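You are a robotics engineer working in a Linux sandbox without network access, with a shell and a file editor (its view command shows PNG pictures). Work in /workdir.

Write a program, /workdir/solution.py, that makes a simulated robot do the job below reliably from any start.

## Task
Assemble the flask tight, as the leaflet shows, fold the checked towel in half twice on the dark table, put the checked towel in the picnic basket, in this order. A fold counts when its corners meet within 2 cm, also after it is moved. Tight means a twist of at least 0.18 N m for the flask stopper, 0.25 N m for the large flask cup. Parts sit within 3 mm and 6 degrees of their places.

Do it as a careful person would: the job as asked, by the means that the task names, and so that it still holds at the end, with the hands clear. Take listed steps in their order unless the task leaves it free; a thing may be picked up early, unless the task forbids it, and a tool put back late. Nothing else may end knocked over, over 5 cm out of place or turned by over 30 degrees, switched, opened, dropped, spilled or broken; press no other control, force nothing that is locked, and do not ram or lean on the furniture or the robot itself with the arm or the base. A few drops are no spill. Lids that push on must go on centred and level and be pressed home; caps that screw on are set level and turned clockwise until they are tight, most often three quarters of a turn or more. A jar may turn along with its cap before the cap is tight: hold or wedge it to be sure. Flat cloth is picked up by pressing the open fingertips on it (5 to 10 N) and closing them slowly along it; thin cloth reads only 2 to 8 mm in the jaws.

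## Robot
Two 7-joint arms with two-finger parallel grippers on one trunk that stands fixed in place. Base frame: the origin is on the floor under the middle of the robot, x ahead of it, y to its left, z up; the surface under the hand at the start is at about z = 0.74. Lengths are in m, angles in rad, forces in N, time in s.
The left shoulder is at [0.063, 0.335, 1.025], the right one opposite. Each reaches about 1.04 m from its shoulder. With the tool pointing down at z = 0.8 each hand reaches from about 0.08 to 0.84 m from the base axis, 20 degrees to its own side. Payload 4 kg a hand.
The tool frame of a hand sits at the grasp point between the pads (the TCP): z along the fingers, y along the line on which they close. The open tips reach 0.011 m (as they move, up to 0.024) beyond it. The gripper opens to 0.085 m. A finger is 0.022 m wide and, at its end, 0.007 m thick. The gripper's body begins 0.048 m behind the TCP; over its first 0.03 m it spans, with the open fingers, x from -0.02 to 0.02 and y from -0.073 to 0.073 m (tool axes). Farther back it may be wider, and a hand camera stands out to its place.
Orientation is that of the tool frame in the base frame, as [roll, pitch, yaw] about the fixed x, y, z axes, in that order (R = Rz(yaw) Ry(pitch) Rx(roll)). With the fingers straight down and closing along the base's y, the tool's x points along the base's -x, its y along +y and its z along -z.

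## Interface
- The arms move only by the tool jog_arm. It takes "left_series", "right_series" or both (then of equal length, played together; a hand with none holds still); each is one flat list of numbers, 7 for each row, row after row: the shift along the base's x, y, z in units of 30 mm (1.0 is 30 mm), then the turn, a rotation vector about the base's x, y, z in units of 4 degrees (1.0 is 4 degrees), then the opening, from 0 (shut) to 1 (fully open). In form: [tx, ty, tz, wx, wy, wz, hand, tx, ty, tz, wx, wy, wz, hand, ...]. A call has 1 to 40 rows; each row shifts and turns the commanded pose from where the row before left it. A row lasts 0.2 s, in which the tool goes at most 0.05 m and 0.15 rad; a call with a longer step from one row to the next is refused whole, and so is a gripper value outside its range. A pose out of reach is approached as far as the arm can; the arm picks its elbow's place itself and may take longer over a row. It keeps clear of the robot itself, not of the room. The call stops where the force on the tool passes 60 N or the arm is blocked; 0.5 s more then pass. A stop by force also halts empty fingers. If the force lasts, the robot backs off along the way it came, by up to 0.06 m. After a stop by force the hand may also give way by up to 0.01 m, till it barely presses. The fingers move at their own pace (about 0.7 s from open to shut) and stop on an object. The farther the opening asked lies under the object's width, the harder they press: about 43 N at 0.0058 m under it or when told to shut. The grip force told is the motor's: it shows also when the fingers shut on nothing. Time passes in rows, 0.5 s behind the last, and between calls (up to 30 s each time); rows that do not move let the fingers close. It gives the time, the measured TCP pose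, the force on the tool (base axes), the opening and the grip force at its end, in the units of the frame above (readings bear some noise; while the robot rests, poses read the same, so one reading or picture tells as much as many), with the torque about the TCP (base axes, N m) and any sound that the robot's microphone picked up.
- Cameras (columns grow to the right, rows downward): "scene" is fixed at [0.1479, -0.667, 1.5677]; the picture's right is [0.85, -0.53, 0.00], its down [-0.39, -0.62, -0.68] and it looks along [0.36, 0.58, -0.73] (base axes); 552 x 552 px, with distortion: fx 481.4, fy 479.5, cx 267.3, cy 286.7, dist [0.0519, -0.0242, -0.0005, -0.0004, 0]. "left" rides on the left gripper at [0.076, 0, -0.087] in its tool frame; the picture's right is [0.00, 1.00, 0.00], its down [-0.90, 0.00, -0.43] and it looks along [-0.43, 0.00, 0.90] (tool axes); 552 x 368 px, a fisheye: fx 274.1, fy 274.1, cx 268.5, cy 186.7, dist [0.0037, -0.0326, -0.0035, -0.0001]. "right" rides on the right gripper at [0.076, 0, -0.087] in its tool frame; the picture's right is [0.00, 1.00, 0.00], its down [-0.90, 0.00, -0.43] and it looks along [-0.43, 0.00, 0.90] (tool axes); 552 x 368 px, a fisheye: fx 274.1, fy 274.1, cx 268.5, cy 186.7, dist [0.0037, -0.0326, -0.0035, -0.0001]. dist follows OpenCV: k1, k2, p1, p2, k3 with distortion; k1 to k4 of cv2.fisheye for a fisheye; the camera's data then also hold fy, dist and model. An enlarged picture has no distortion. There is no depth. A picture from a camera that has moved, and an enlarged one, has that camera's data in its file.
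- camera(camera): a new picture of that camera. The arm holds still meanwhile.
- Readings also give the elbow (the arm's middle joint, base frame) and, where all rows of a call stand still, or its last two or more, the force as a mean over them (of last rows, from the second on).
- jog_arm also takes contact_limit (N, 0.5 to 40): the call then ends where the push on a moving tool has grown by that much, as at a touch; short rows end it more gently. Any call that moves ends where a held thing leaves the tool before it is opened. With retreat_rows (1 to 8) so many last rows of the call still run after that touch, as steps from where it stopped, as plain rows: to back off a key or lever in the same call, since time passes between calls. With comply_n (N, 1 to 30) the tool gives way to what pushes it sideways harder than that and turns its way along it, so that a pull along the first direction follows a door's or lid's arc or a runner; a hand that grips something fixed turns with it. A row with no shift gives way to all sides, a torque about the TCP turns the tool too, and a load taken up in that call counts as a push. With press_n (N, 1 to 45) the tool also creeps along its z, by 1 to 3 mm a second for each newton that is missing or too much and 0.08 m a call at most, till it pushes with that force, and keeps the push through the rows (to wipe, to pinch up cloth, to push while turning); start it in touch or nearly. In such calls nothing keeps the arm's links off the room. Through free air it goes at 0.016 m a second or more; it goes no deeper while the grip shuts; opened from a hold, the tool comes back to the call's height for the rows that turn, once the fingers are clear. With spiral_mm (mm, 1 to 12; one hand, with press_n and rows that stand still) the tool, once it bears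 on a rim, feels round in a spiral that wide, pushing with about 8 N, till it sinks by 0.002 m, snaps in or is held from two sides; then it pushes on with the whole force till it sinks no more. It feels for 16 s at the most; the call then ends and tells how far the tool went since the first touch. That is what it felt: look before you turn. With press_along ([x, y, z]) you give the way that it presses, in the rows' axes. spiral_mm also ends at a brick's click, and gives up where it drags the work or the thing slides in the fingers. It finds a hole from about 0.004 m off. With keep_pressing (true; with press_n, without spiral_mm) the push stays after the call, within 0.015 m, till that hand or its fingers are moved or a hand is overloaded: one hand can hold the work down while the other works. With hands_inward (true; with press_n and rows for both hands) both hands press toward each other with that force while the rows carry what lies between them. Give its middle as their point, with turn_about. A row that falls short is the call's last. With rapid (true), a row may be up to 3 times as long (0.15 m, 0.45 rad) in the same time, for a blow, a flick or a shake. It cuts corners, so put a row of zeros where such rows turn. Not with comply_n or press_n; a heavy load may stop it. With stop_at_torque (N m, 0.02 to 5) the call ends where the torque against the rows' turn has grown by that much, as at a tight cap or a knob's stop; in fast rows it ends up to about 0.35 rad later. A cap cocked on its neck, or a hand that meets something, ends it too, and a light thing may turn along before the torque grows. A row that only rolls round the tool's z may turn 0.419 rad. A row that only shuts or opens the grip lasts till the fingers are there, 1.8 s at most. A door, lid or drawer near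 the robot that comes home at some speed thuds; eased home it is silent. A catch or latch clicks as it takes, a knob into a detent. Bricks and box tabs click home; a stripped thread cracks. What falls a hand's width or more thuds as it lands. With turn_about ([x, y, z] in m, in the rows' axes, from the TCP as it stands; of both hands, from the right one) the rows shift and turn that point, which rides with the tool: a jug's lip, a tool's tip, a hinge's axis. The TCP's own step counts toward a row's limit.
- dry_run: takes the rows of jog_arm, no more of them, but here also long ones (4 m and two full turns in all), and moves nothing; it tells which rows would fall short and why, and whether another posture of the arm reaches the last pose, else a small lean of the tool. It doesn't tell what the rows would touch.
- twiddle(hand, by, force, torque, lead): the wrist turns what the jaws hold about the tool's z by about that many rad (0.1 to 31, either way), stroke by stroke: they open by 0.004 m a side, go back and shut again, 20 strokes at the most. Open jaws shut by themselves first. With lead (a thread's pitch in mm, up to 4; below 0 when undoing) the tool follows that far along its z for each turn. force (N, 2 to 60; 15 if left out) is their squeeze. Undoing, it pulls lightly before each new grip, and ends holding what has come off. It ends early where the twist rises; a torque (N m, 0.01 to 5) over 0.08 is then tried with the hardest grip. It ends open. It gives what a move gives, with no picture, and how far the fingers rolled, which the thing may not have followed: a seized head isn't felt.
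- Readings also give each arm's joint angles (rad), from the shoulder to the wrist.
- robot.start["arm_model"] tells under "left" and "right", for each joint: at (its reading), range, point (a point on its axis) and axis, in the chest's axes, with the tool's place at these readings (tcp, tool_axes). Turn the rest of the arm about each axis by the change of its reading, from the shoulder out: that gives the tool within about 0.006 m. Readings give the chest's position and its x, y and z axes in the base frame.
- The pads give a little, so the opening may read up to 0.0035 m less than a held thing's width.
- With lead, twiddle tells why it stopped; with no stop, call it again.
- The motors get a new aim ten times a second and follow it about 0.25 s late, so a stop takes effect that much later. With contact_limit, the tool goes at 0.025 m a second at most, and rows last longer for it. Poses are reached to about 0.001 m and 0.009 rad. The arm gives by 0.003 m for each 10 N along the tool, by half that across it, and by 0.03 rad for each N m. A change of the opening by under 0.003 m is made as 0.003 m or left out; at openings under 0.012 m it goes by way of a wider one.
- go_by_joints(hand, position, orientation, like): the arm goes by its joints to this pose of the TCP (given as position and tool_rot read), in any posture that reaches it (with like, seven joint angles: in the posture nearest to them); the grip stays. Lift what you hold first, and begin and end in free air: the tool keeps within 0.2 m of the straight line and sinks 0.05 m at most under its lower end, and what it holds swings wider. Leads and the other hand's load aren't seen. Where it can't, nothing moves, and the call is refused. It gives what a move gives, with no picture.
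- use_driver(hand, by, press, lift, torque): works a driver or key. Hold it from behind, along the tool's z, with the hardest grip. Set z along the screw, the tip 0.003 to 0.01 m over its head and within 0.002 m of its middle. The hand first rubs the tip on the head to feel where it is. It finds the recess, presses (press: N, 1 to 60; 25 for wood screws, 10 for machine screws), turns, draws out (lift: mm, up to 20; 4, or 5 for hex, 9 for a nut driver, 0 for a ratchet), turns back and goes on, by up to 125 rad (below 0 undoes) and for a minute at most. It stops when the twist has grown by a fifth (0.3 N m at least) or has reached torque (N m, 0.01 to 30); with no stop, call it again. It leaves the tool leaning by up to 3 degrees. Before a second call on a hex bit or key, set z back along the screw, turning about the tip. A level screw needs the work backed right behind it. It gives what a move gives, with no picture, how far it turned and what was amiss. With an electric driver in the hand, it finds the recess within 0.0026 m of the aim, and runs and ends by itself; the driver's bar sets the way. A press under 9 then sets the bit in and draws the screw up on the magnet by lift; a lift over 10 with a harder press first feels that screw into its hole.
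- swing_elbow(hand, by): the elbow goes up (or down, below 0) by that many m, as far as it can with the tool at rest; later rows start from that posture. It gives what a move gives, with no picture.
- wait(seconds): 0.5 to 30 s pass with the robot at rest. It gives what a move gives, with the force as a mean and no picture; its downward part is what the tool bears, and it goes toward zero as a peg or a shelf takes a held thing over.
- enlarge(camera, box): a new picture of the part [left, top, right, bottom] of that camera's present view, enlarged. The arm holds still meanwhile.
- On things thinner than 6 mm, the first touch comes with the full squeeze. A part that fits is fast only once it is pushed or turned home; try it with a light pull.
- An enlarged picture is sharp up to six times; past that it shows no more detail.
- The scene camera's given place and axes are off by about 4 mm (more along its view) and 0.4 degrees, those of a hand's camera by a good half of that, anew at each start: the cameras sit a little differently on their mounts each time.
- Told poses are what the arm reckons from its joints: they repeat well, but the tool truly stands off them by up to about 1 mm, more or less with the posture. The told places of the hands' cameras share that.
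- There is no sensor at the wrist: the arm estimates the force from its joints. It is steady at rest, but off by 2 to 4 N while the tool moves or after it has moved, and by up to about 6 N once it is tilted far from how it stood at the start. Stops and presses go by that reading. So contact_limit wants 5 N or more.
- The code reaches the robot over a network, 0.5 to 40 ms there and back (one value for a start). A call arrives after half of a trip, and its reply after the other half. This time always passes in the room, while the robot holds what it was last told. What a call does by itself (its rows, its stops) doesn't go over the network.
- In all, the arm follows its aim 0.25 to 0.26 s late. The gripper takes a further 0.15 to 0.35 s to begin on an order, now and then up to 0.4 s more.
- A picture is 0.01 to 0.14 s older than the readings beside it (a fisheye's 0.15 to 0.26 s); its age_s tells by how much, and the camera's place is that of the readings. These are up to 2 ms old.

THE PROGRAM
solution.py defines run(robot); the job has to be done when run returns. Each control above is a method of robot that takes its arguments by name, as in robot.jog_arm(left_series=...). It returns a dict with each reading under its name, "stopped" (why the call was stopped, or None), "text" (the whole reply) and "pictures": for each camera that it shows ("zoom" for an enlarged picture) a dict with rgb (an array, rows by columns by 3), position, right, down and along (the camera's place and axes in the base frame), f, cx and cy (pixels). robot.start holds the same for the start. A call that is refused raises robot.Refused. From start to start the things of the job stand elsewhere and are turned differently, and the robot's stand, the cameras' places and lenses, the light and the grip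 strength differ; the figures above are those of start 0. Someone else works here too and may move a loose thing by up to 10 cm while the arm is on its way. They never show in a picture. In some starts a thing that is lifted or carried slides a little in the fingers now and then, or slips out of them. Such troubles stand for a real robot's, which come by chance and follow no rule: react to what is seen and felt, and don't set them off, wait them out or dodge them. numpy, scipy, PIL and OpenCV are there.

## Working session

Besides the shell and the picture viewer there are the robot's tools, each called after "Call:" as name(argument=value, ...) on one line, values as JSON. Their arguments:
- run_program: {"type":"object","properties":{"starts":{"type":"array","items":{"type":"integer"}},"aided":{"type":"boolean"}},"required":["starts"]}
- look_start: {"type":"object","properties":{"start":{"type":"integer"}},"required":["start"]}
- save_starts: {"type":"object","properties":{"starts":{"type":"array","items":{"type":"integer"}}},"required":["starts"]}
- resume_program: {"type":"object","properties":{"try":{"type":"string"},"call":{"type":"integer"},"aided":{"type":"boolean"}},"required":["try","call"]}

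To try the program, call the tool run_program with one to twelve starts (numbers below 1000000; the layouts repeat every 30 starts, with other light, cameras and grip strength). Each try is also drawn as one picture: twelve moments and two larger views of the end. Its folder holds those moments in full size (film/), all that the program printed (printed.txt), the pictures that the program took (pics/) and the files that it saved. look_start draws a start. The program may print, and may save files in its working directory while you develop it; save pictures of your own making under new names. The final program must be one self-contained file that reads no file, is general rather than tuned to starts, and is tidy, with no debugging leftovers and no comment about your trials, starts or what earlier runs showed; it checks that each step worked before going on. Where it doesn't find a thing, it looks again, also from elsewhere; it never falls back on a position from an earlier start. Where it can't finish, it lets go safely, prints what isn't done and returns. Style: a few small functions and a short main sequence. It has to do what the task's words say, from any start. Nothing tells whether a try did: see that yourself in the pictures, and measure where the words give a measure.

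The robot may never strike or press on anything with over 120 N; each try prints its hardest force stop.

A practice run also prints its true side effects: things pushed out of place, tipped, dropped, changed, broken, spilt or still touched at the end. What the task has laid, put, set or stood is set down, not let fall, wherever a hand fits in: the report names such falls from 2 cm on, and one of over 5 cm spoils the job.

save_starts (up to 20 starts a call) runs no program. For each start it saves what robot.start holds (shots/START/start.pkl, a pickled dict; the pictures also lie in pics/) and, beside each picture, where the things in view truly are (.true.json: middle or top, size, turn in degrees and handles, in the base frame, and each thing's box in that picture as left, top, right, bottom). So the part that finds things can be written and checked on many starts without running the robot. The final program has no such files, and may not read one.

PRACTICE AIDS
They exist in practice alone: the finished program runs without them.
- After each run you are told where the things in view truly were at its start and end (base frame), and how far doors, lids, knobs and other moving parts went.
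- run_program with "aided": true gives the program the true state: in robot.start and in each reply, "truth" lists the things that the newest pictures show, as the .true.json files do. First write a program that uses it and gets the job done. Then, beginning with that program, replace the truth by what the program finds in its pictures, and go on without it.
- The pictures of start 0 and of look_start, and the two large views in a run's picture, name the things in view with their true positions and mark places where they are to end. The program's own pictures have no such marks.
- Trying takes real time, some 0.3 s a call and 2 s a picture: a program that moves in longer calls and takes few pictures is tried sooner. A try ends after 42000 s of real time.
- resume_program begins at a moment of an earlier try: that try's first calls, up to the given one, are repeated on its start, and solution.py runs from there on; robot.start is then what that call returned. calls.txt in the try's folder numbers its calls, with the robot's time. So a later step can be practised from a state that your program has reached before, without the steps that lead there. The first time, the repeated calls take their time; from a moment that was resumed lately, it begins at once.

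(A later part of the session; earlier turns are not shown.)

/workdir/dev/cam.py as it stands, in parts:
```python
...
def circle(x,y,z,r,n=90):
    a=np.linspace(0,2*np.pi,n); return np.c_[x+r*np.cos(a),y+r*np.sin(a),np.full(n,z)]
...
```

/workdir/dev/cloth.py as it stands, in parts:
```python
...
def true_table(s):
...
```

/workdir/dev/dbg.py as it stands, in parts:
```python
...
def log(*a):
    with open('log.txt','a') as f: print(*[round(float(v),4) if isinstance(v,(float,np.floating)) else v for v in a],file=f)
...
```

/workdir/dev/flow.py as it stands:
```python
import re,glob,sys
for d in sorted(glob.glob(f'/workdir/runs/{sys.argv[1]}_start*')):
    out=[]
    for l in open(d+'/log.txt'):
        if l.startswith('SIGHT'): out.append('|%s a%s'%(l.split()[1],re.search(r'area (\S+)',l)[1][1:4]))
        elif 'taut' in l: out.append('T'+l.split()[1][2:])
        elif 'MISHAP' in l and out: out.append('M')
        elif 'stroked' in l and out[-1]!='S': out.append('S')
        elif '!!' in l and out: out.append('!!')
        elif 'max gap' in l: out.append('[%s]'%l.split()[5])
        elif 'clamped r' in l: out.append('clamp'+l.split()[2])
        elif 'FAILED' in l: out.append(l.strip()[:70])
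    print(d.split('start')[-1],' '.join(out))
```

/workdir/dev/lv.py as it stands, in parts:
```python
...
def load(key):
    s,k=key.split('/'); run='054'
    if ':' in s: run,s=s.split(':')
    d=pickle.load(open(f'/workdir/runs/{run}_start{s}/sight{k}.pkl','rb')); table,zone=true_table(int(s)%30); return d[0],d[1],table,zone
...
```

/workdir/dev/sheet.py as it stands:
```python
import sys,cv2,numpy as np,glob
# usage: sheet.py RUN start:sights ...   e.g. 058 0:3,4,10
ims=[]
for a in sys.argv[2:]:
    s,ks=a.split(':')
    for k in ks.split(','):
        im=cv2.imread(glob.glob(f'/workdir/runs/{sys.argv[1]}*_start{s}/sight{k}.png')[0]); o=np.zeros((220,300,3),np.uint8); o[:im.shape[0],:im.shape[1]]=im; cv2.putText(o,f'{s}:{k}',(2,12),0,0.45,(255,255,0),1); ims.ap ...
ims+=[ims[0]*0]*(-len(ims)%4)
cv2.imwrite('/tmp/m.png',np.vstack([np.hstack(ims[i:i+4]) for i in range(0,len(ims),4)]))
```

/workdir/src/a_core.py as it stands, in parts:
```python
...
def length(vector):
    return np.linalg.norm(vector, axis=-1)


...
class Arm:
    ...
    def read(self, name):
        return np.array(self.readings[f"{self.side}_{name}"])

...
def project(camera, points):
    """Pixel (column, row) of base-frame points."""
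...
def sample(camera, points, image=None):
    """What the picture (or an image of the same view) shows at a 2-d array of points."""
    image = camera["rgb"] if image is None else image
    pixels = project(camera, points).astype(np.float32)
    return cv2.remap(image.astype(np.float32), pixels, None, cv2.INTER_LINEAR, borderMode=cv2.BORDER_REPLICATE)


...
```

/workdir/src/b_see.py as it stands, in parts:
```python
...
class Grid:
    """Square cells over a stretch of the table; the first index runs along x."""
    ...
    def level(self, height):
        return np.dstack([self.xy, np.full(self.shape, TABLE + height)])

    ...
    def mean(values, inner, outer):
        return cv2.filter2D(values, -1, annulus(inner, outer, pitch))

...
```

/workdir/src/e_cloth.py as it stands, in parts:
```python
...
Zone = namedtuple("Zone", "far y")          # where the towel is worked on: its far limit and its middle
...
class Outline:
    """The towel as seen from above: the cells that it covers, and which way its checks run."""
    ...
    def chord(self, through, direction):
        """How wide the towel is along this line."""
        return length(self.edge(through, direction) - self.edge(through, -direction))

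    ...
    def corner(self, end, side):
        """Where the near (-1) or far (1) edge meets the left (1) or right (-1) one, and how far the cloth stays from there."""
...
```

```bash
cd /workdir && python3 dev/layers.py 069 074; python3 dev/flow.py 074; ls runs | tail -15; cat dev/layouts.py | head -c 1500
```

```text
069 42 z0  1  4 F1 L -4  2 z 1 R -6  4 z 7 g 3.7 4.8 |  16  -5   1  0,  -4   5  0,   0  -2  0,   8  -5  0,
069 43 z0  4  1 F1 L -7 -6 z 8 R -4 -2 z 2 g 4.4 4.8 |  14   2  -5  8,  -3  -2  8,  -3   6  1,   5   0  0,
069 44 z0  5  1 F1 L -7 -1 z 6 R -5  3 z 1 g 3.2 3.5 |  13  -2  -1 10,  -6   2  1,   2   0  1,   6  -1  0,
069 45 z0  1  1 F1 L -5 -3 z 2 R -4 -2 z 2 g 4.1 3.7 |  13   0  -4  5,  -2   0  5,  -4   7  0,   6  -3  0,
069 46 z0  1  1 F1 L -4 -6 z 1 R -4 -2 z 2 g 4.5 5.1 |  11   2  -2  1,  -4   0  1,  -2   5  1,   5  -4  0,
069 47 z0  1  1 F1 L -2 -5 z 2 R-11-22 z 9 g 3.8 3.8 |  26  -4  -2  4,  -6  -6  1,   8  15  1,   2  -6  0,
069 48 z0  1  1 F1 L -2 -5 z 2 R-14-18 z 4 g 5.6 3.5 |  25  -5  -2  4,  -7  -4  0,   8  16  1,   5 -10  1,
069 49 z0  1  3 F1 L -3  4 z 2 R -5  6 z 5 g 3.2 3.2 |  53  11 -22  0,  12 -18  0, -20  22  0,  -4  18  0,
069 50 z0  7  1 F1 L  0-11 z 9 R-11-19 z 1 g 4.0 4.0 |  26   2  -1 21,  -9  -4  7,   3  14  0,   4  -8  3,
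069 53 z0  1  1 F1 L -1 -9 z 3 R -9  2 z 1 g 5.3 3.7 |  23   4   2  4,  -6  -2  1,  -8   8  2,  10  -8  0,
074 40 z0 11  1 F1 L -3 -5 z13 R -6 -1 z 4 g 3.7 5.2 |  18   7  -3 14,  -1  -2  0,  -4   3  1,  -2   1  0, |  20   5  -6 14,  -2  -2  0,  -4   6  1,   0   2  0,
074 41 z0  1 14 F1 L -5  2 z 2 R -1  2 z17 g 3.6 3.2 |  17   0  -5  2,  -2  -4  2,  -6  10  0,   8  -0  0, |  21  -2  -8  4,  -2  -4  2,  -6  12  0,  10   1  0,
074 42 z0  1  5 F1 L -4 -6 z 1 R -2 -3 z11 g 3.7 4.1 |  10  -1  -2  3,  -3  -3  0,   0   6  3,   3  -1  0, |   9   0  -0  3,  -2  -0  0,  -2   3  2,   4  -2  0,
074 45 z0  1  1 F1 L -5 -3 z 5 R -8 -6 z 1 g 3.7 4.1 |  14  -1  -1 12,  -3  -2 11,  -3   7  5,   6  -3  0, |  19   0  -4  9,  -2  -6  8,  -4  12  5,   6  -2  0,
074 48 z0  1  1 F1 L -4 -1 z 1 R-11-11 z 5 g 3.8 9.5 | 135  28 -67  0, -23  58  8, -19  53  9,  15 -43  4, | 280  17 -14  0, -104   1 20, -89   2  8, 175  10 42,
074 49 z0  1  1 F1 L -3  0 z 2 R -3  2 z 7 g 4.0 3.2 |  21   3  -8  4,   1  -6  0,  -8  10  0,   3   4  0, |  27   5 -11  9,   2  -5  0, -10  10  0,   3   6  1,
074 50 z0  1 15 F1 L -4  1 z 1 R -4  7 z17 g 5.5 3.5 |  12  -3  -4  3,  -3  -3  1,  -1   8  4,   6  -1  0, |  16  -2  -6  0,  -5  -2  2,  -2   9  5,  10  -1  0,
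074 52 z0  1  1 F1 L -5 -5 z 5 R -6 -1 z 5 g 3.1 4.3 |  32  -8  -8  6,  -9 -13  0,  -1  18  0,  17   2  0, | 268  10  16 19, -90 -46  0, -80 -18  0, 160  49  6,
40 |0 a.23 T261 |1 a.62 T427 |2 a.55 T270 |3 a.91 S |4 a.94 T401 |5 a.83 |6 a.49 [436] |7 a.25 [18] clamp4.1/32 [12] [20]
41 |0 a.25 T230 |1 a.33 T313 |2 a.69 !! T332 |3 a.77 S |4 a.81 T413 |5 a.89 S |6 a.89 |7 a.50 [438] |8 a.25 [17] clamp4.0/28 [23] [21]
42 |0 a.25 T259 |1 a.70 !! !! !! M |2 a.72 T247 |3 a.65 T220 |4 a.92 S |5 a.98 T432 |6 a.73 T357 |7 a.97 T405 |8 a.88 S |9 a.91 T386 |10 a.98 |11 a.50 [438] |12 a.25 [10] clamp4.1/36 [14] [9]
45 |0 a.27 T494 |1 a.54 T409 |2 a.46 T464 |3 a.37 T491 |4 a.44 !! T326 |5 a.71 T406 |6 a.97 S |7 a.00 T413 |8 a.90 |9 a.50 [439] |10 a.25 [14] clamp4.4/25 [22] !! [19]
46 |0 a.26 !! T491 |1 a.54 !! !! M |2 a.54 T204 |3 a.88 S |4 a.93 FAILED the towel is out of reach
47 |0 a.27 T361 |1 a.60 T246 |2 a.75 T247 |3 a.78 T301 |4 a.79 T280 |5 a.76 !! T251 |6 a.83 T378 |7 a.86 S |8 a.87 T380 |9 a.92 S |10 a.92 T374 |11 a.79 S |12 a.82 T369 |13 a.83 S |14 a.83 T373 |15 a.76 S |16 a.75 T444 |17 a.57 T475 FAILED the towel would not lie flat
48 |0 a.25 T393 |1 a.46 T386 |2 a.67 T349 |3 a.88 S |4 a.91 T373 |5 a.83 S |6 a.80 T375 |7 a.96 S |8 a.98 T400 |9 a.89 |10 a.50 [434] |11 a.30 [135] clamp3.5/31 [256] [280]
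49 |0 a.25 !! T523 M |1 a.41 T469 M |2 a.41 T355 |3 a.69 T444 M |4 a.41 !! T521 |5 a.53 !! M |6 a.41 T473 |7 a.52 T190 |8 a.84 S |9 a.91 T220 |10 a.85 S |11 a.87 |12 a.51 [434] |13 a.25 [21] clamp4.4/27 [29] [27]
50 |0 a.26 T368 |1 a.47 T377 |2 a.80 T415 |3 a.89 |4 a.50 [438] |5 a.25 [12] clamp4.0/26 [33] [16]
51 |0 a.26 !! !! !! !! M |1 a.27 T428 |2 a.56 !! M |3 a.55 M |4 a.55 T387 |5 a.90 S |6 a.95 |7 a.50 [436] !! FAILED the hands were stopped on their way to the towel
52 |0 a.25 !! M |1 a.26 T481 |2 a.58 T204 |3 a.88 T407 |4 a.93 |5 a.50 [438] !! |6 a.25 [32] clamp3.1/22 [264] [268]
59 |0 a.28 T428 |1 a.55 T250 |2 a.98 |3 a.52 [435] FAILED the towel is out of reach
071_start44
072_start44
073_start44
074_start40
074_start41
074_start42
074_start45
074_start46
074_start47
074_start48
074_start49
074_start50
074_start51
074_start52
074_start59
LAYOUTS= {0: {'table': [0.63, 0.46], 'basket': [0.552, -0.383, -97.0], 'leaf': [0.81, -0.06], 'parts': {'tea flask': [0.455, 0.419], 'cork sleeve': [0.827, 0.21], 'grip band': [0.553, 0.471], 'shoulder ring': [0.58, 0.103], 'leaf infuser': [0.772, 0.399], 'stopper seal': [0.671, 0.438], 'small flask cup': [0.574, 0.295], 'flask stopper': [0.437, 0.157], 'large flask cup': [0.476, 0.258]}}, 1: {'table': [0.53, 0.16], 'basket': [0.5, -0.69, -90.0], 'leaf': [0.714, -0.353], 'parts': {'tea flask': [0.44, 0.211], 'cork sleeve': [0.559, 0.097], 'grip band': [0.665, 0.183], 'shoulder ring': [0.39, 0.114], 'leaf infuser': [0.386, -0.065], 'stopper seal': [0.5, -0.141], 'small flask cup': [0.373, -0.194], 'flask stopper': [0.64, -0.054], 'large flask cup': [0.544, -0.048]}}, 2: {'table': [0.58, 0.41], 'basket': [0.512, -0.433, -93.0], 'leaf': [0.757, -0.14], 'parts': {'tea flask': [0.514, 0.281], 'cork sleeve': [0.651, 0.192], 'grip band':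 [0.392, 0.292], 'shoulder ring': [0.513, 0.378], 'leaf infuser': [0.707, 0.432], 'stopper seal': [0.559, 0.093], 'small flask cup': [0.542, 0.171], 'flask stopper': [0.611, 0.275], 'large flask cup': [0.635, 0.383]}}, 3: {'table': [0.53, 0.46], 'basket': [0.468, -0.342, -86.0], 'leaf': [0.714, -0.074], 'parts': {'tea flask': [0.535, 0.273], 'cork sleeve': [0.649, 0.305], 'grip band': [0.628, 0.193], 'shoulder ring': [0.503, 0.511], 'leaf infuser': [0.59, 0.445], 'stopper seal': [0.469, 0.398], 'small flask cup': [0.37, 0.303], 'flask stopper': [0.52
```

```bash
cd /workdir && for s in 41 42 45 49 50 52; do echo == $s; grep -A12 -m1 "^RESULT" runs/074_start$s/log.txt | grep -v "max gap" | cut -c1-200 | head -9; done
```

```text
== 41
RESULT t 541.3 real 1406 [[423,-220,5],[422,216,1],[417,218,2],[422,-218,17]] open 0.51 
    lifted 46 l 3.6/28
    clamped l 3.6/28 r 3.2/28
   turned t 569.8 real 1557 [[496,-103,40],[507,-116,54],[493,-127,57],[542,-111,56]] open 0.06 
     [array([498.,  46., 223.]), array([500., -41., 228.])]
elbow reset right [-0.117  0.464 -0.773  1.302  0.319  1.499 -0.625]
SIGHT 8 size [218. 168.] area 0.254 miss [3, 9, 3, 9] t 591.1 real 1644 [[372,-69,1],[377,-83,3],[379,-84,3],[386,-79,1]] open 0.26 
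RESULT t 591.1 real 1645 [[372,-69,1],[377,-83,3],[379,-84,3],[386,-79,1]] open 0.26 
    drift 0.9946 -14 -1
== 42
RESULT t 729.8 real 2086 [[420,223,1],[420,-212,6],[418,-215,11],[416,217,1]] open 0.51 
    lifted 46 l 3.7/36
    clamped l 3.7/36 r 4.1/36
   turned t 757.3 real 2220 [[488,-100,42],[493,-102,47],[492,-109,49],[481,-97,49]] open 0.05 
     [array([496.,  51., 221.]), array([497., -37., 228.])]
elbow reset right [-0.269  0.415 -1.011  1.445  0.347  1.471 -0.735]
SIGHT 12 size [222. 160.] area 0.252 miss [5, 6, 3, 6] t 779.4 real 2303 [[320,-73,1],[323,-64,4],[326,-71,1],[322,-72,4]] open 0.26 
RESULT t 779.4 real 2304 [[320,-73,1],[323,-64,4],[326,-71,1],[322,-72,4]] open 0.26 
    drift 0.9908 -13 -6
== 45
RESULT t 571.1 real 1614 [[448,217,7],[451,-216,1],[443,-222,1],[443,214,5]] open 0.52 
    lifted 46 l 3.7/25
    clamped l 3.7/25 r 4.1/5
   turned t 606.2 real 1838 [[506,-126,45],[514,-110,45],[515,-125,50],[505,-123,49]] open 0.05 
     [array([526.,  43., 220.]), array([528., -42., 228.])]
elbow reset right [-0.049  0.571 -0.71   1.121  0.36   1.566 -0.579]
SIGHT 10 size [225. 161.] area 0.251 miss [3, 7, 6, 5] t 627.8 real 1919 [[421,-74,13],[421,-65,7],[430,-75,2],[423,-73,14]] open 0.26 
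RESULT t 627.8 real 1920 [[421,-74,13],[421,-65,7],[430,-75,2],[423,-73,14]] open 0.26 
    drift 0.9972 -12 1
== 49
RESULT t 922.9 real 2624 [[378,214,2],[380,-218,7],[383,-220,6],[381,214,1]] open 0.52 
    lifted 46 l 4.0/27
    clamped l 4.0/27 r 3.2/27
   turned t 954.4 real 2779 [[426,-131,62],[490,-120,52],[466,-116,43],[446,-125,57]] open 0.06 
     [array([460.,  40., 222.]), array([462., -44., 227.])]
elbow reset right [-0.312  0.436 -1.08   1.452  0.382  1.478 -0.766]
SIGHT 13 size [223. 167.] area 0.252 miss [5, 8, 11, 11] t 976.8 real 2850 [[329,-75,5],[329,-63,1],[318,-58,1],[327,-74,1]] open 0.26 
RESULT t 976.8 real 2851 [[329,-75,5],[329,-63,1],[318,-58,1],[327,-74,1]] open 0.26 
    drift 0.9957 -16 1
== 50
RESULT t 378.7 real 898 [[416,220,1],[421,-211,17],[425,-218,1],[420,219,1]] open 0.51 
    lifted 46 l 5.5/4
    clamped l 5.5/5 r 3.5/27
   turned t 422.6 real 1121 [[502,-104,28],[534,-97,36],[505,-89,19],[504,-88,18]] open 0.05 
     [array([500.,  47., 221.]), array([502., -41., 228.])]
elbow reset right [-0.115  0.466 -0.773  1.299  0.319  1.499 -0.625]
SIGHT 5 size [217. 161.] area 0.252 miss [1, 4, 4, 6] t 444.1 real 1198 [[347,-58,4],[356,-55,1],[349,-46,5],[347,-57,2]] open 0.26 
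RESULT t 444.1 real 1199 [[347,-58,4],[356,-55,1],[349,-46,5],[347,-57,2]] open 0.26 
    drift 0.9969 -15 1
== 52
RESULT t 484.0 real 1197 [[494,217,1],[496,-220,3],[490,-221,5],[489,212,5]] open 0.5 
    lifted 46 l 2.5/21
    lifted 51 l 2.8/22
    lifted 57 l 3.1/22
    clamped l 3.1/22 r 4.3/22
   !! 546.9 ['left hand out of reach, approached as far as the arm can: row 8 (row 8: joint 4 at its end (1 is at the shoulder); short by 0.018 ']
   turned t 552.2 real 1626 [[569,-91,44],[574,-58,43],[578,-75,59],[557,-74,47]] open 0.06 
     [array([572.,  45., 228.]), array([572., -41., 229.])]
elbow reset left [-0.127  0.864 -1.274  0.887  0.845  1.805 -0.74 ]
```

```bash
cd /workdir && for s in 46 51 52 59 49; do echo == $s; grep -n "layout\|!!\|MISHAP\|FAILED" runs/074_start$s/log.txt | cut -c1-330; done
```

```text
== 46
1:layout 16 [0.53, 0.36] Zone(far=0.637, y=0.0)
5:   !! 67.4 ['stopped in row 4 (left hand): the held thing left the tool; the commanded pose is now the measured one']
35:   !! 260.1 ['stopped in row 4 (right hand): the force on the tool passed its limit at 60 N (the readings are from after the stop); the commande']
40:   !! 305.2 ['stopped in row 13 (right hand): the held thing left the tool; the commanded pose is now the measured one']
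42:   !! 317.2 ['stopped in row 8 (right hand): the held thing left the tool; the commanded pose is now the measured one']
46:MISHAP the fingers did not get the towel
60:FAILED the towel is out of reach
== 51
1:layout 21 [0.58, 0.01] Zone(far=0.6865, y=-0.18)
15:   !! 249.6 ['stopped in row 15 (left hand): the held thing left the tool; the commanded pose is now the measured one']
17:   !! 291.2 ['stopped in row 16 (left hand): the held thing left the tool; the commanded pose is now the measured one']
19:   !! 341.5 ['stopped in row 15 (left hand): the held thing left the tool; the commanded pose is now the measured one']
21:   !! 400.6 ['stopped in row 17 (left hand): the held thing left the tool; the commanded pose is now the measured one']
23:MISHAP the fingers did not get the towel
31:   !! 511.3 ['stopped in row 1 (right hand): the held thing left the tool; the commanded pose is now the measured one']
36:MISHAP the fingers did not get the towel
44:MISHAP the fingers did not get the towel
61:   !! 769.6 ['right hand out of reach, approached as far as the arm can: row 8 (row 8: joint 4 at its end (1 is at the shoulder); short by 0.043']
62:FAILED the hands were stopped on their way to the towel
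== 52
1:layout 22 [0.68, 0.31] Zone(far=0.787, y=0.0)
4:   !! 49.9 ['stopped in row 7 (left hand): the held thing left the tool; the commanded pose is now the measured one']
22:   !! 275.9 ['right hand out of reach, approached as far as the arm can: row 3 (row 3: joint 4 at its end (1 is at the shoulder); short by 0.011']
23:MISHAP the fingers did not get the towel
49:   !! 546.9 ['left hand out of reach, approached as far as the arm can: row 8 (row 8: joint 4 at its end (1 is at the shoulder); short by 0.018 ']
== 59
1:layout 29 [0.48, 0.21] Zone(far=0.587, y=0.0)
3:   !! 32.2 ['stopped in row 20 (left hand): the arm was blocked; the commanded pose is now the measured one'] [[0.3878, 0.3681, 1.2859], [0.6847, 0.2786, 1.0256], [-0.094, 0.911, -0.674, 0.613, 0.527, 1.721, 2.367]] [[0.101, -0.353, 1.4432], [0.4203, -0.4783, 1.1198], [-0.4, 0.112, 0.028, 1.508, -0.04, 1.433, 0.431]]
70:FAILED the towel is out of reach
== 49
1:layout 19 [0.53, 0.36] Zone(far=0.5895, y=0.0)
14:   !! 276.9 ['stopped in row 3 (right hand): the held thing left the tool; the commanded pose is now the measured one']
17:MISHAP the towel did not follow both hands
24:MISHAP the towel did not follow both hands
36:MISHAP the towel did not follow both hands
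41:   !! 516.5 ['stopped in row 7 (right hand): the held thing left the tool; the commanded pose is now the measured one']
49:   !! 583.3 ['stopped in row 11 (left hand): the held thing left the tool; the commanded pose is now the measured one']
51:MISHAP the towel did not follow both hands
```

```bash
cd /workdir && sed -n 26,62p runs/074_start46/log.txt | cut -c1-220; python3 dev/sheet.py 074 46:0,1,2,3,4 47:6,7,8,9,10,11,12,13,14,15,16
```

```text
prelude the fingers missed the leaf infuser
  picked leaf infuser l t 214.3 [0.4813 0.2531 0.808 ] [-1.05  0.    0.  ] F [-0.6, -0.3, 1.0] T [-0.16, -0.07, 0.25] op 0.0 19.3
prelude the fingers missed the leaf infuser
prelude done 225.1 211 {'cork sleeve': array([0.55 , 0.044]), 'grip band': array([0.439, 0.459]), 'stopper seal': array([0.671, 0.3  ]), 'small flask cup': array([0.46 , 0.058]), 'flask stopper': array([0.37, 0.17]), 'la
elbow reset left [-0.14   0.337 -0.752  1.459  0.229  1.433 -0.614]
elbow reset right [-0.129  0.337 -0.744  1.457  0.23   1.436 -0.62 ]
SIGHT 0 size [250. 189.] area 0.268 miss [10, 53, 29, 8] t 236.1 real 223 [[447,-212,1],[523,-366,1],[454,-258,69],[380,-130,1]] open 0.27 
    widths [0.127 0.186 0.131] depths [0.101 0.24  0.167]
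    lifted 50 l 2.6/24 r 0.0/20
   !! 260.1 ['stopped in row 4 (right hand): the force on the tool passed its limit at 60 N (the readings are from after the stop); the commande']
    lifted 55 r 2.6/24
    taut 0.491 l 2.6/24 r 2.6/24
SIGHT 1 size [254. 464.] area 0.543 miss [34, 10, 13, 0] t 294.6 real 497 [[411,88,1],[641,-197,2],[375,-67,1],[609,256,1]] open 0.51 
    widths [0.266 0.421 0.   ] depths [0.081 0.174 0.085]
   !! 305.2 ['stopped in row 13 (right hand): the held thing left the tool; the commanded pose is now the measured one']
    lifted 50 l 2.6/23 r 0.0/20
   !! 317.2 ['stopped in row 8 (right hand): the held thing left the tool; the commanded pose is now the measured one']
    lifted 55 r 0.0/19
    lifted 62 r 0.0/19
    lifted 70 r 0.0/19
MISHAP the fingers did not get the towel
SIGHT 2 size [260. 466.] area 0.544 miss [38, 12, -3, 0] t 357.0 real 786 [[411,88,1],[638,-210,1],[369,-68,1],[609,254,1]] open 0.53 
    widths [0.26  0.42  0.197] depths [0.095 0.181 0.082]
    lifted 50 l 2.6/22 r 0.0/20
    lifted 55 r 0.0/19
    lifted 62 r 6.7/8
    taut 0.204 l 2.6/22 r 2.6/24
elbow reset left [-0.206  0.375 -0.885  1.454  0.3    1.452 -0.686]
elbow reset right [ 0.658  0.255  0.351  1.491 -0.073  1.412 -0.309]
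SIGHT 3 size [333. 435.] area 0.888 miss [12, 10, 3, 7] t 433.9 real 1145 [[302,-168,14],[298,228,1],[577,227,1],[603,-178,1]] open 0.85 
    widths [0.43  0.426 0.42 ] depths [0.278 0.275 0.268]
    stroked r 85.1/1
SIGHT 4 size [321. 436.] area 0.931 miss [8, 0, 2, 8] t 449.8 real 1174 [[260,-219,8],[286,202,1],[574,190,1],[572,-216,1]] open 0.91 
    widths [0.429 0.427 0.423] depths [0.306 0.289 0.273]
FAILED the towel is out of reach
```

View /tmp/m.png

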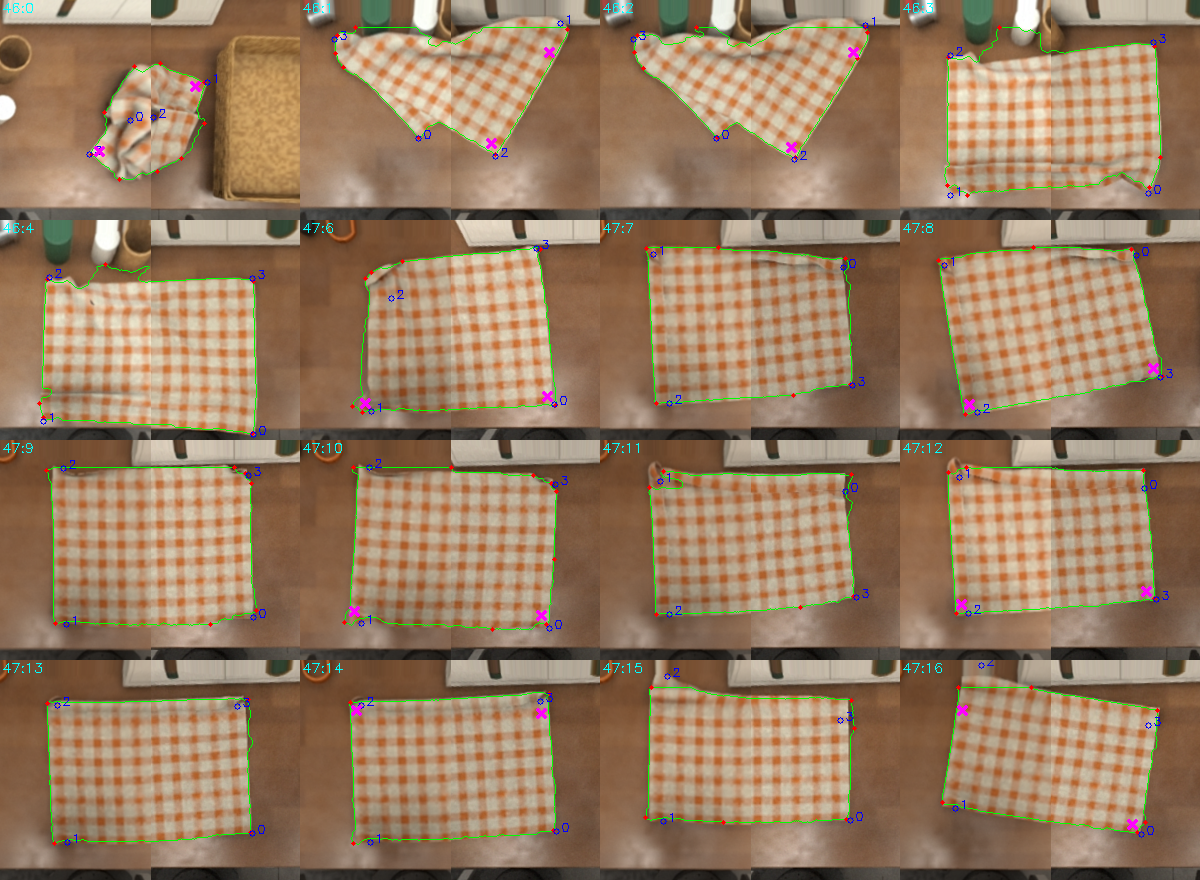

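```bash
cd /workdir && grep "SIGHT\|widths\|taut" runs/074_start47/log.txt | sed -n 17,60p | sed 's/ t [0-9.]* real [0-9]*//' | cut -c1-170
```

```text
    widths [0.281 0.281 0.283] depths [0.37  0.37  0.342]
    taut 0.251 l 2.6/26 r 2.6/26
SIGHT 6 size [318. 408.] area 0.838 miss [-3, 0, 13, 2] [[319,-125,10],[305,241,1],[530,202,1],[632,-89,6]] open 0.81 
    widths [0.39  0.377 0.356] depths [0.315 0.308 0.164]
    taut 0.378 l 3.2/26 r 1.9/26
SIGHT 7 size [313. 404.] area 0.864 miss [3, 6, -1, 3] [[594,-203,16],[620,178,25],[322,145,10],[357,-221,8]] open 0.85 
    widths [0.397 0.4   0.401] depths [0.256 0.296 0.313]
SIGHT 8 size [316. 410.] area 0.877 miss [2, -1, 2, 9] [[618,-226,15],[598,158,25],[304,91,8],[374,-274,8]] open 0.88 
    widths [0.407 0.399 0.394] depths [0.265 0.302 0.312]
    taut 0.380 l 3.2/24 r 2.6/10
SIGHT 9 size [316. 420.] area 0.924 miss [3, 14, 3, 17] [[333,-201,18],[320,174,3],[632,180,1],[618,-191,20]] open 0.9 
    widths [0.406 0.398 0.396] depths [0.286 0.316 0.31 ]
SIGHT 10 size [322. 416.] area 0.924 miss [-9, 14, 3, 19] [[312,-143,15],[321,234,2],[633,217,1],[599,-154,20]] open 0.89 
    widths [0.401 0.402 0.401] depths [0.294 0.309 0.304]
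    taut 0.374 l 3.2/25 r 2.6/26
SIGHT 11 size [286. 408.] area 0.792 miss [2, 10, 22, 4] [[586,-201,7],[606,170,19],[339,152,8],[373,-223,6]] open 0.8 
    widths [0.398 0.394 0.399] depths [0.258 0.272 0.267]
SIGHT 12 size [292. 402.] area 0.826 miss [2, 4, 7, 4] [[592,-222,7],[613,148,19],[341,129,9],[370,-247,9]] open 0.82 
    widths [0.401 0.401 0.397] depths [0.263 0.283 0.29 ]
    taut 0.369 l 3.2/26 r 2.9/25
SIGHT 13 size [284. 409.] area 0.830 miss [4, 4, 2, 2] [[341,-217,9],[323,154,1],[597,173,31],[596,-187,18]] open 0.83 
    widths [0.399 0.399 0.403] depths [0.27  0.282 0.279]
SIGHT 14 size [286. 413.] area 0.835 miss [-8, 9, 2, 2] [[345,-179,8],[324,194,2],[597,212,31],[606,-147,18]] open 0.83 
    widths [0.403 0.4   0.399] depths [0.28  0.281 0.277]
    taut 0.373 l 5.1/26 r 2.6/26
SIGHT 15 size [268. 412.] area 0.764 miss [-4, 6, 3, 7] [[367,-203,9],[366,172,1],[654,163,1],[567,-182,1]] open 0.76 
    widths [0.402 0.404 0.409] depths [0.243 0.25  0.265]
SIGHT 16 size [261. 411.] area 0.759 miss [5, 8, 8, 5] [[340,-204,9],[392,167,2],[676,115,3],[557,-219,1]] open 0.77 
    widths [0.406 0.402 0.403] depths [0.252 0.257 0.241]
    taut 0.444 l 3.2/24 r 2.6/26
SIGHT 17 size [252. 484.] area 0.579 miss [10, 15, 16, -2] [[614,-244,25],[456,139,1],[520,226,3],[375,-87,10]] open 0.57 
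    widths [0.294 0.436 0.   ] depths [0.078 0.202 0.117]
    taut 0.475 l 2.6/11 r 2.9/26
```

View /workdir/runs/074_start48/peek.png

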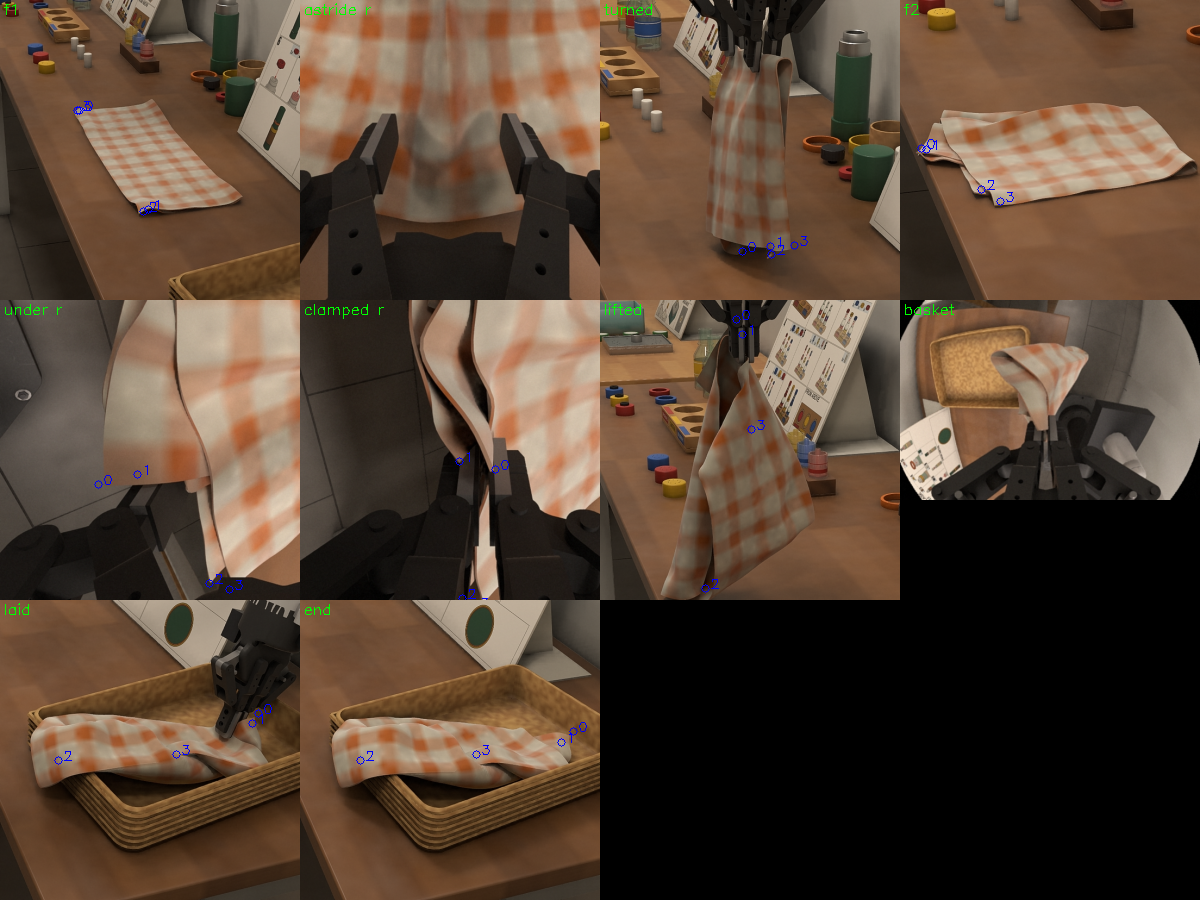

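```bash
cd /workdir && awk '/SIGHT 7/,/SIGHT 9/' runs/074_start47/log.txt | cut -c1-120; grep -n "" runs/074_start47/calls.txt | awk -F: '{print $2}' | grep -n "press_n" | head -0; ls runs/074_start47 | head -50; ls runs/074_start47/pics | wc -l; sed -n 1,3p runs/074_start47/calls.txt | cut -c1-200
```

```text
SIGHT 7 size [313. 404.] area 0.864 miss [3, 6, -1, 3] t 579.9 real 1503 [[594,-203,16],[620,178,25],[322,145,10],[357,-
    widths [0.397 0.4   0.401] depths [0.256 0.296 0.313]
    stroked l 86.1/2
    stroked l 85.8/1
    stroked l 85.1/0
    stroked r 85.8/1
    stroked r 85.8/1
    stroked r 85.8/1
SIGHT 8 size [316. 410.] area 0.877 miss [2, -1, 2, 9] t 633.4 real 1636 [[618,-226,15],[598,158,25],[304,91,8],[374,-27
    widths [0.407 0.399 0.394] depths [0.265 0.302 0.312]
    lifted 50 l 3.2/24 r 2.9/11
    taut 0.380 l 3.2/24 r 2.6/10
SIGHT 9 size [316. 420.] area 0.924 miss [3, 14, 3, 17] t 683.1 real 1846 [[333,-201,18],[320,174,3],[632,180,1],[618,-1
calls.txt
film
film.png
log.txt
pics
printed.txt
sight0.pkl
sight0.png
sight1.pkl
sight1.png
sight10.pkl
sight10.png
sight11.pkl
sight11.png
sight12.pkl
sight12.png
sight13.pkl
sight13.png
sight14.pkl
sight14.png
sight15.pkl
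sight15.png
sight16.pkl
sight16.png
sight17.pkl
sight17.png
sight2.pkl
sight2.png
sight3.pkl
sight3.png
sight4.pkl
sight4.png
sight5.pkl
sight5.png
sight6.pkl
sight6.png
sight7.pkl
sight7.png
sight8.pkl
sight8.png
sight9.pkl
sight9.png
solution.py
174
1 0.0 s camera
2 0.1 s camera
3 0.1 s camera
```

```bash
cd /workdir && cat > /tmp/big.py <<'E'
import sys,pickle,cv2,numpy as np,glob
sys.path.insert(0,'/workdir'); import solution as S
ims=[]
for a in sys.argv[2:]:
    s,ks=a.split(':')
    for k in ks.split(','):
        views,c,lay,zone=pickle.load(open(glob.glob(f'/workdir/runs/{sys.argv[1]}*_start{s}/sight{k}.pkl')[0],'rb'))
        m=c.mean(0); g=S.Grid(m[:2]-[0.2,0.28],m[:2]+[0.2,0.28],0.001); P=g.level(0.003)
        im=np.where((g.xy[...,1]>m[1])[...,None],S.sample(views[0],P),S.sample(views[1],P))[::-1,::-1,::-1].astype(np.uint8).copy()[:400,:560]
        cv2.putText(im,f'{s}:{k}',(2,12),0,0.45,(255,255,0),1); ims.append(im)
ims+=[ims[0]*0]*(-len(ims)%2)
cv2.imwrite('/tmp/m.png',np.vstack([np.hstack(ims[i:i+2]) for i in range(0,len(ims),2)]))
E
cp /tmp/big.py dev/big.py; python3 dev/big.py 074 47:7,8,11,12
```

```text
(no output)
```

View /tmp/m.png

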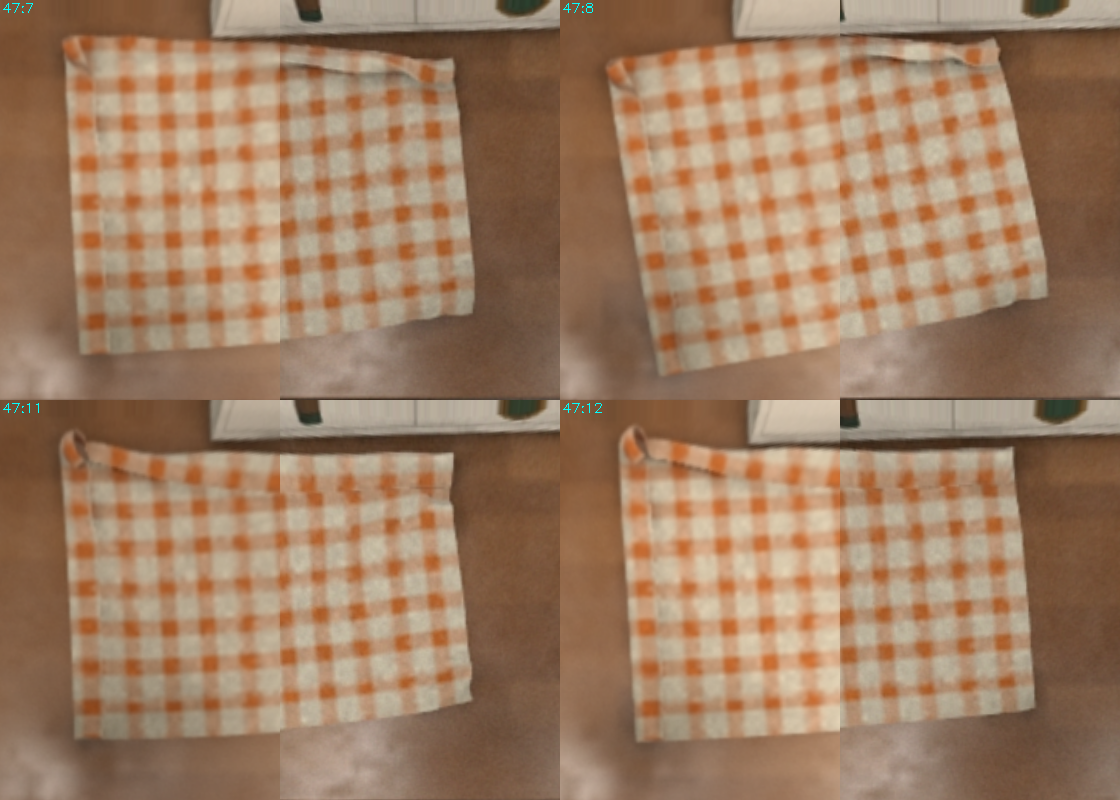

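```bash
cd /workdir && cat > /tmp/pre.py <<'E'
import sys,pickle,cv2,numpy as np,glob,re
sys.path.insert(0,'/workdir'); import solution as S
ims=[]
for run,s in [a.split(':') for a in sys.argv[1:]]:
    d=glob.glob(f'/workdir/runs/{run}*_start{s}')[0]; L=open(d+'/log.txt').read().split('\n'); R=[i for i,l in enumerate(L) if l.startswith('RESULT')]
    k=[l for l in L[:R[0]] if l.startswith('SIGHT')][-2].split()[1]
    views,c,lay,zone=pickle.load(open(f'{d}/sight{k}.pkl','rb'))
    o=np.argsort(-c[:,0])[:2]; o=sorted(o,key=lambda i:-c[i,1])
    for j,i in enumerate(o):
        m=c[i]; g=S.Grid(m[:2]-0.05,m[:2]+0.05,0.0005); P=g.level(0.003)
        im=S.sample(views[-2+j],P)[::-1,::-1,::-1].astype(np.uint8).copy()[:200,:200]
        q=S.project(views[-2+j],P); q0=S.project(views[-2+j],m); idx=np.unravel_index(np.argmin(S.length(q-q0)),q.shape[:2])
        cv2.circle(im,(int(199-idx[1]),int(199-idx[0])),3,(255,0,0),1)
        cv2.putText(im,f'{run}:{s} {"LR"[j]} c{i} z{1000*(m[2]-0.74):.0f}',(2,12),0,0.45,(255,255,0),1); ims.append(im)
ims+=[ims[0]*0]*(-len(ims)%6)
cv2.imwrite('/tmp/m.png',np.vstack([np.hstack(ims[i:i+6]) for i in range(0,len(ims),6)]))
E
python3 /tmp/pre.py 069:47 069:48 069:50 074:48 069:42 069:43 069:44 069:45 069:46 074:40 074:41 074:42 074:45 074:49 074:50
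```

```text
(no output)
```

View /tmp/m.png

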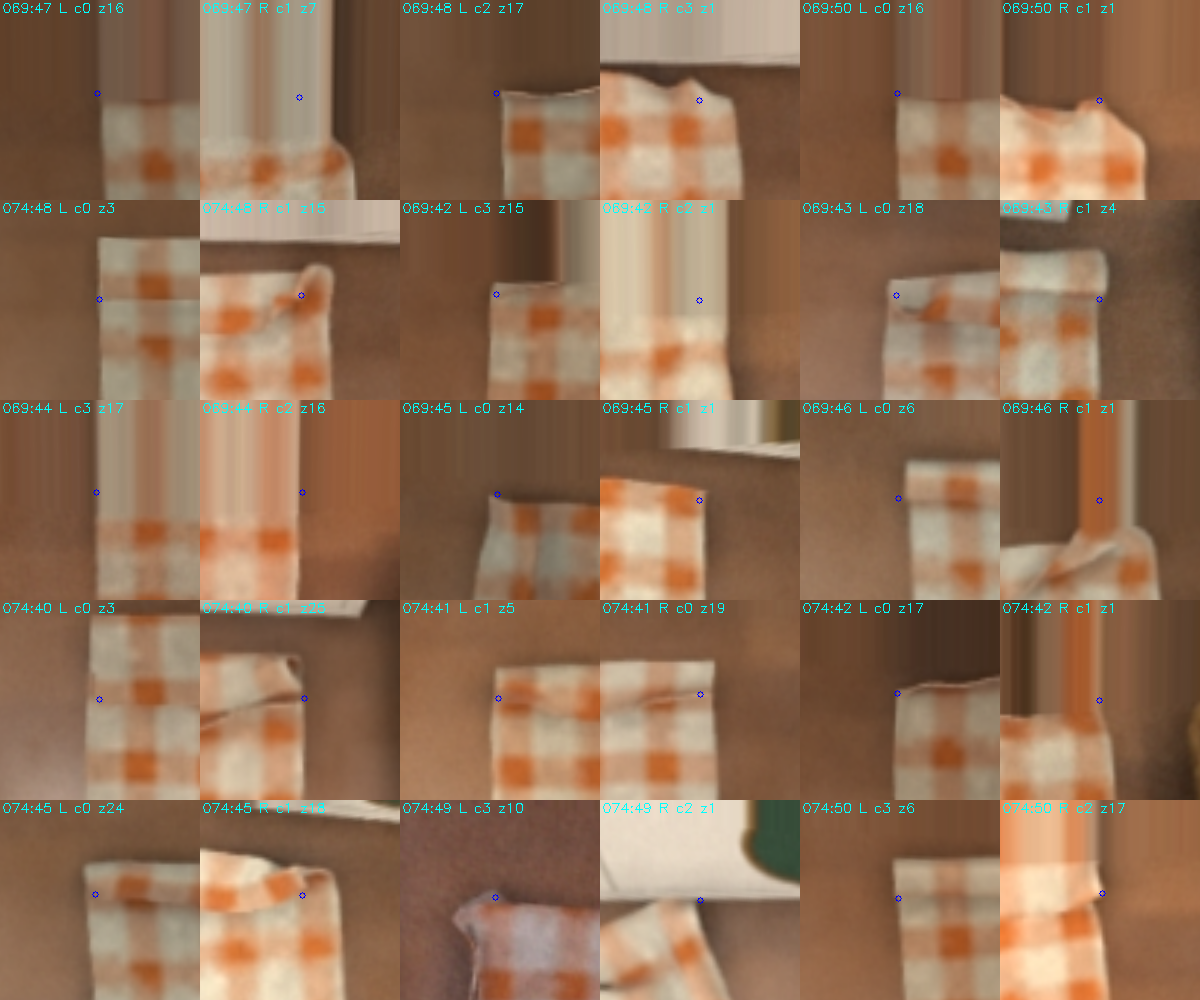

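```bash
cd /workdir && cat > dev/rect.py <<'E'
import sys,pickle,cv2,numpy as np,glob,re
sys.path.insert(0,'/workdir'); import solution as S
def feats(o):
    a,l,c=o.ahead,o.left,o.centre
    W=[o.chord(c+k*(o.size[0]/2-0.03)*a,l) for k in(-1,0,1)]; D=[o.chord(c+k*(o.size[1]/2-0.03)*l,a) for k in(1,0,-1)]
    return 'size %s W %s D %s area %.3f miss %s'%(np.round(o.size*1000),np.round(np.array(W)*1000),np.round(np.array(D)*1000),o.area/S.LONG/S.SHORT,[round(1000*o.corner(e,b)[1]) for e in (-1,1) for b in (1,-1)])
which=int(sys.argv[1])
for run in sys.argv[2:]:
  for d in sorted(glob.glob(f'/workdir/runs/{run}_start*')):
    L=open(d+'/log.txt').read().split('\n'); R=[i for i,l in enumerate(L) if l.startswith('RESULT')]
    if len(R)<=which: continue
    k=[l for l in L[:R[which]] if l.startswith('SIGHT')][-1].split()[1]
    views,c,lay,zone=pickle.load(open(f'{d}/sight{k}.pkl','rb')); t,_=S.true_table(lay); o=S.Outline(views,t,S.Zone(*zone))
    D=S.length(c[:,None]-c); Dx=S.length((c[:,None]-c)[...,:2])
    g=np.sort(D[np.triu_indices(4,1)]); print(run,d.split('start')[1],'%3.0f'%(1000*(g[1] if which==0 else g[-1])),'%3.0f'%(1000*Dx.max()),feats(o))
E
python3 dev/rect.py 0 069 074; python3 dev/rect.py 1 069 074
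```

```text
069 42   8 436 size [158. 438.] W [436. 434. 434.] D [158. 156. 154.] area 0.503 miss [3, 4, 1, -1]
069 43   9 437 size [159. 435.] W [434. 435. 434.] D [156. 156. 148.] area 0.492 miss [6, 4, 2, 5]
069 44   9 438 size [158. 434.] W [434. 432. 432.] D [156. 156. 156.] area 0.501 miss [0, 4, 1, 3]
069 45   6 436 size [163. 438.] W [436. 434. 434.] D [154. 155. 155.] area 0.500 miss [8, 4, 1, 0]
069 46   7 438 size [160. 432.] W [434. 432. 432.] D [154. 154. 156.] area 0.498 miss [4, 4, 1, 3]
069 47  25 439 size [162. 434.] W [430. 430. 427.] D [154. 156. 156.] area 0.495 miss [7, 6, 2, 3]
069 48  23 441 size [160. 438.] W [436. 434. 432.] D [156. 154. 156.] area 0.499 miss [5, 1, 1, 1]
069 49   9 441 size [172. 440.] W [438. 435. 436.] D [158. 156. 158.] area 0.511 miss [3, 6, 2, -3]
069 50  23 441 size [160. 440.] W [436. 438. 436.] D [154. 156. 154.] area 0.503 miss [10, 6, -1, 3]
069 53   9 437 size [159. 437.] W [434. 432. 434.] D [148. 156. 154.] area 0.496 miss [7, 4, 2, -2]
074 40  13 436 size [159. 433.] W [434. 432. 432.] D [150. 156. 154.] area 0.496 miss [7, 1, 3, 0]
074 41  12 438 size [161. 440.] W [440. 438. 436.] D [157. 156. 148.] area 0.503 miss [6, 3, 2, 3]
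074 42   7 438 size [158. 440.] W [438. 432. 434.] D [156. 154. 154.] area 0.501 miss [5, 5, 2, 1]
074 45  10 439 size [160. 440.] W [442. 440. 440.] D [152. 154. 156.] area 0.505 miss [9, 4, 1, 1]
074 48  16 434 size [158. 436.] W [436. 435. 434.] D [152. 156. 158.] area 0.502 miss [6, 7, -1, 3]
074 49   4 434 size [163. 443.] W [440. 438. 436.] D [160. 156. 156.] area 0.513 miss [4, 5, 3, -2]
074 50  18 438 size [160. 437.] W [438. 434. 434.] D [156. 156. 156.] area 0.503 miss [3, 9, 0, -1]
074 51   5 436 size [158. 444.] W [440. 437. 432.] D [152. 156. 156.] area 0.501 miss [7, 3, 7, 1]
074 52   8 438 size [161. 434.] W [434. 434. 432.] D [155. 156. 156.] area 0.500 miss [6, 4, 2, -1]
074 59  16 435 size [210. 437.] W [435. 434.  68.] D [146. 159. 165.] area 0.529 miss [8, 3, 10, 1]
069 42  16  16 size [218. 162.] W [160. 160. 152.] D [215. 216. 216.] area 0.252 miss [2, 6, 6, 8]
069 43  14  12 size [222. 160.] W [159. 154. 153.] D [217. 217. 218.] area 0.249 miss [2, 5, 5, 3]
069 44  13  12 size [220. 159.] W [155. 158. 153.] D [215. 217. 218.] area 0.251 miss [4, 6, 3, 5]
069 45  13  13 size [224. 158.] W [157. 155. 156.] D [220. 219. 219.] area 0.254 miss [3, 5, 5, 2]
069 46  11  11 size [219. 162.] W [159. 156. 155.] D [216. 217. 218.] area 0.252 miss [3, 11, 4, -1]
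069 47  26  26 size [227. 163.] W [159. 160. 152.] D [217. 217. 225.] area 0.258 miss [3, 8, 6, 7]
069 48  25  25 size [223. 159.] W [153. 158. 153.] D [216. 217. 220.] area 0.251 miss [1, 2, 4, 4]
069 49  53  53 size [224. 191.] W [179. 177. 157.] D [192. 218. 204.] area 0.273 miss [11, 21, 20, 2]
069 50  26  22 size [228. 168.] W [153. 158. 155.] D [216. 218. 226.] area 0.257 miss [2, -1, 5, 3]
069 53  23  23 size [222. 166.] W [163. 155. 155.] D [216. 218. 221.] area 0.254 miss [5, 11, 5, 4]
074 40  18  13 size [220. 162.] W [158. 160. 152.] D [215. 217. 215.] area 0.252 miss [6, 8, 4, 5]
074 41  17  17 size [218. 168.] W [161. 157. 152.] D [216. 217. 217.] area 0.254 miss [3, 9, 3, 9]
074 42  10   9 size [222. 160.] W [158. 158. 151.] D [218. 217. 218.] area 0.252 miss [5, 6, 3, 6]
074 45  14  13 size [225. 161.] W [155. 157. 153.] D [217. 217. 220.] area 0.251 miss [3, 7, 6, 5]
074 48 135 135 size [256. 212.] W [ 82. 168. 166.] D [142. 236. 216.] area 0.305 miss [18, 13, 13, 11]
074 49  21  20 size [223. 167.] W [159. 164. 148.] D [213. 217. 217.] area 0.252 miss [5, 8, 11, 11]
074 50  12  12 size [217. 161.] W [155. 159. 154.] D [216. 216. 216.] area 0.252 miss [1, 4, 4, 6]
074 52  32  32 size [220. 172.] W [164. 166. 156.] D [210. 220. 218.] area 0.259 miss [23, 6, 13, 10]
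```

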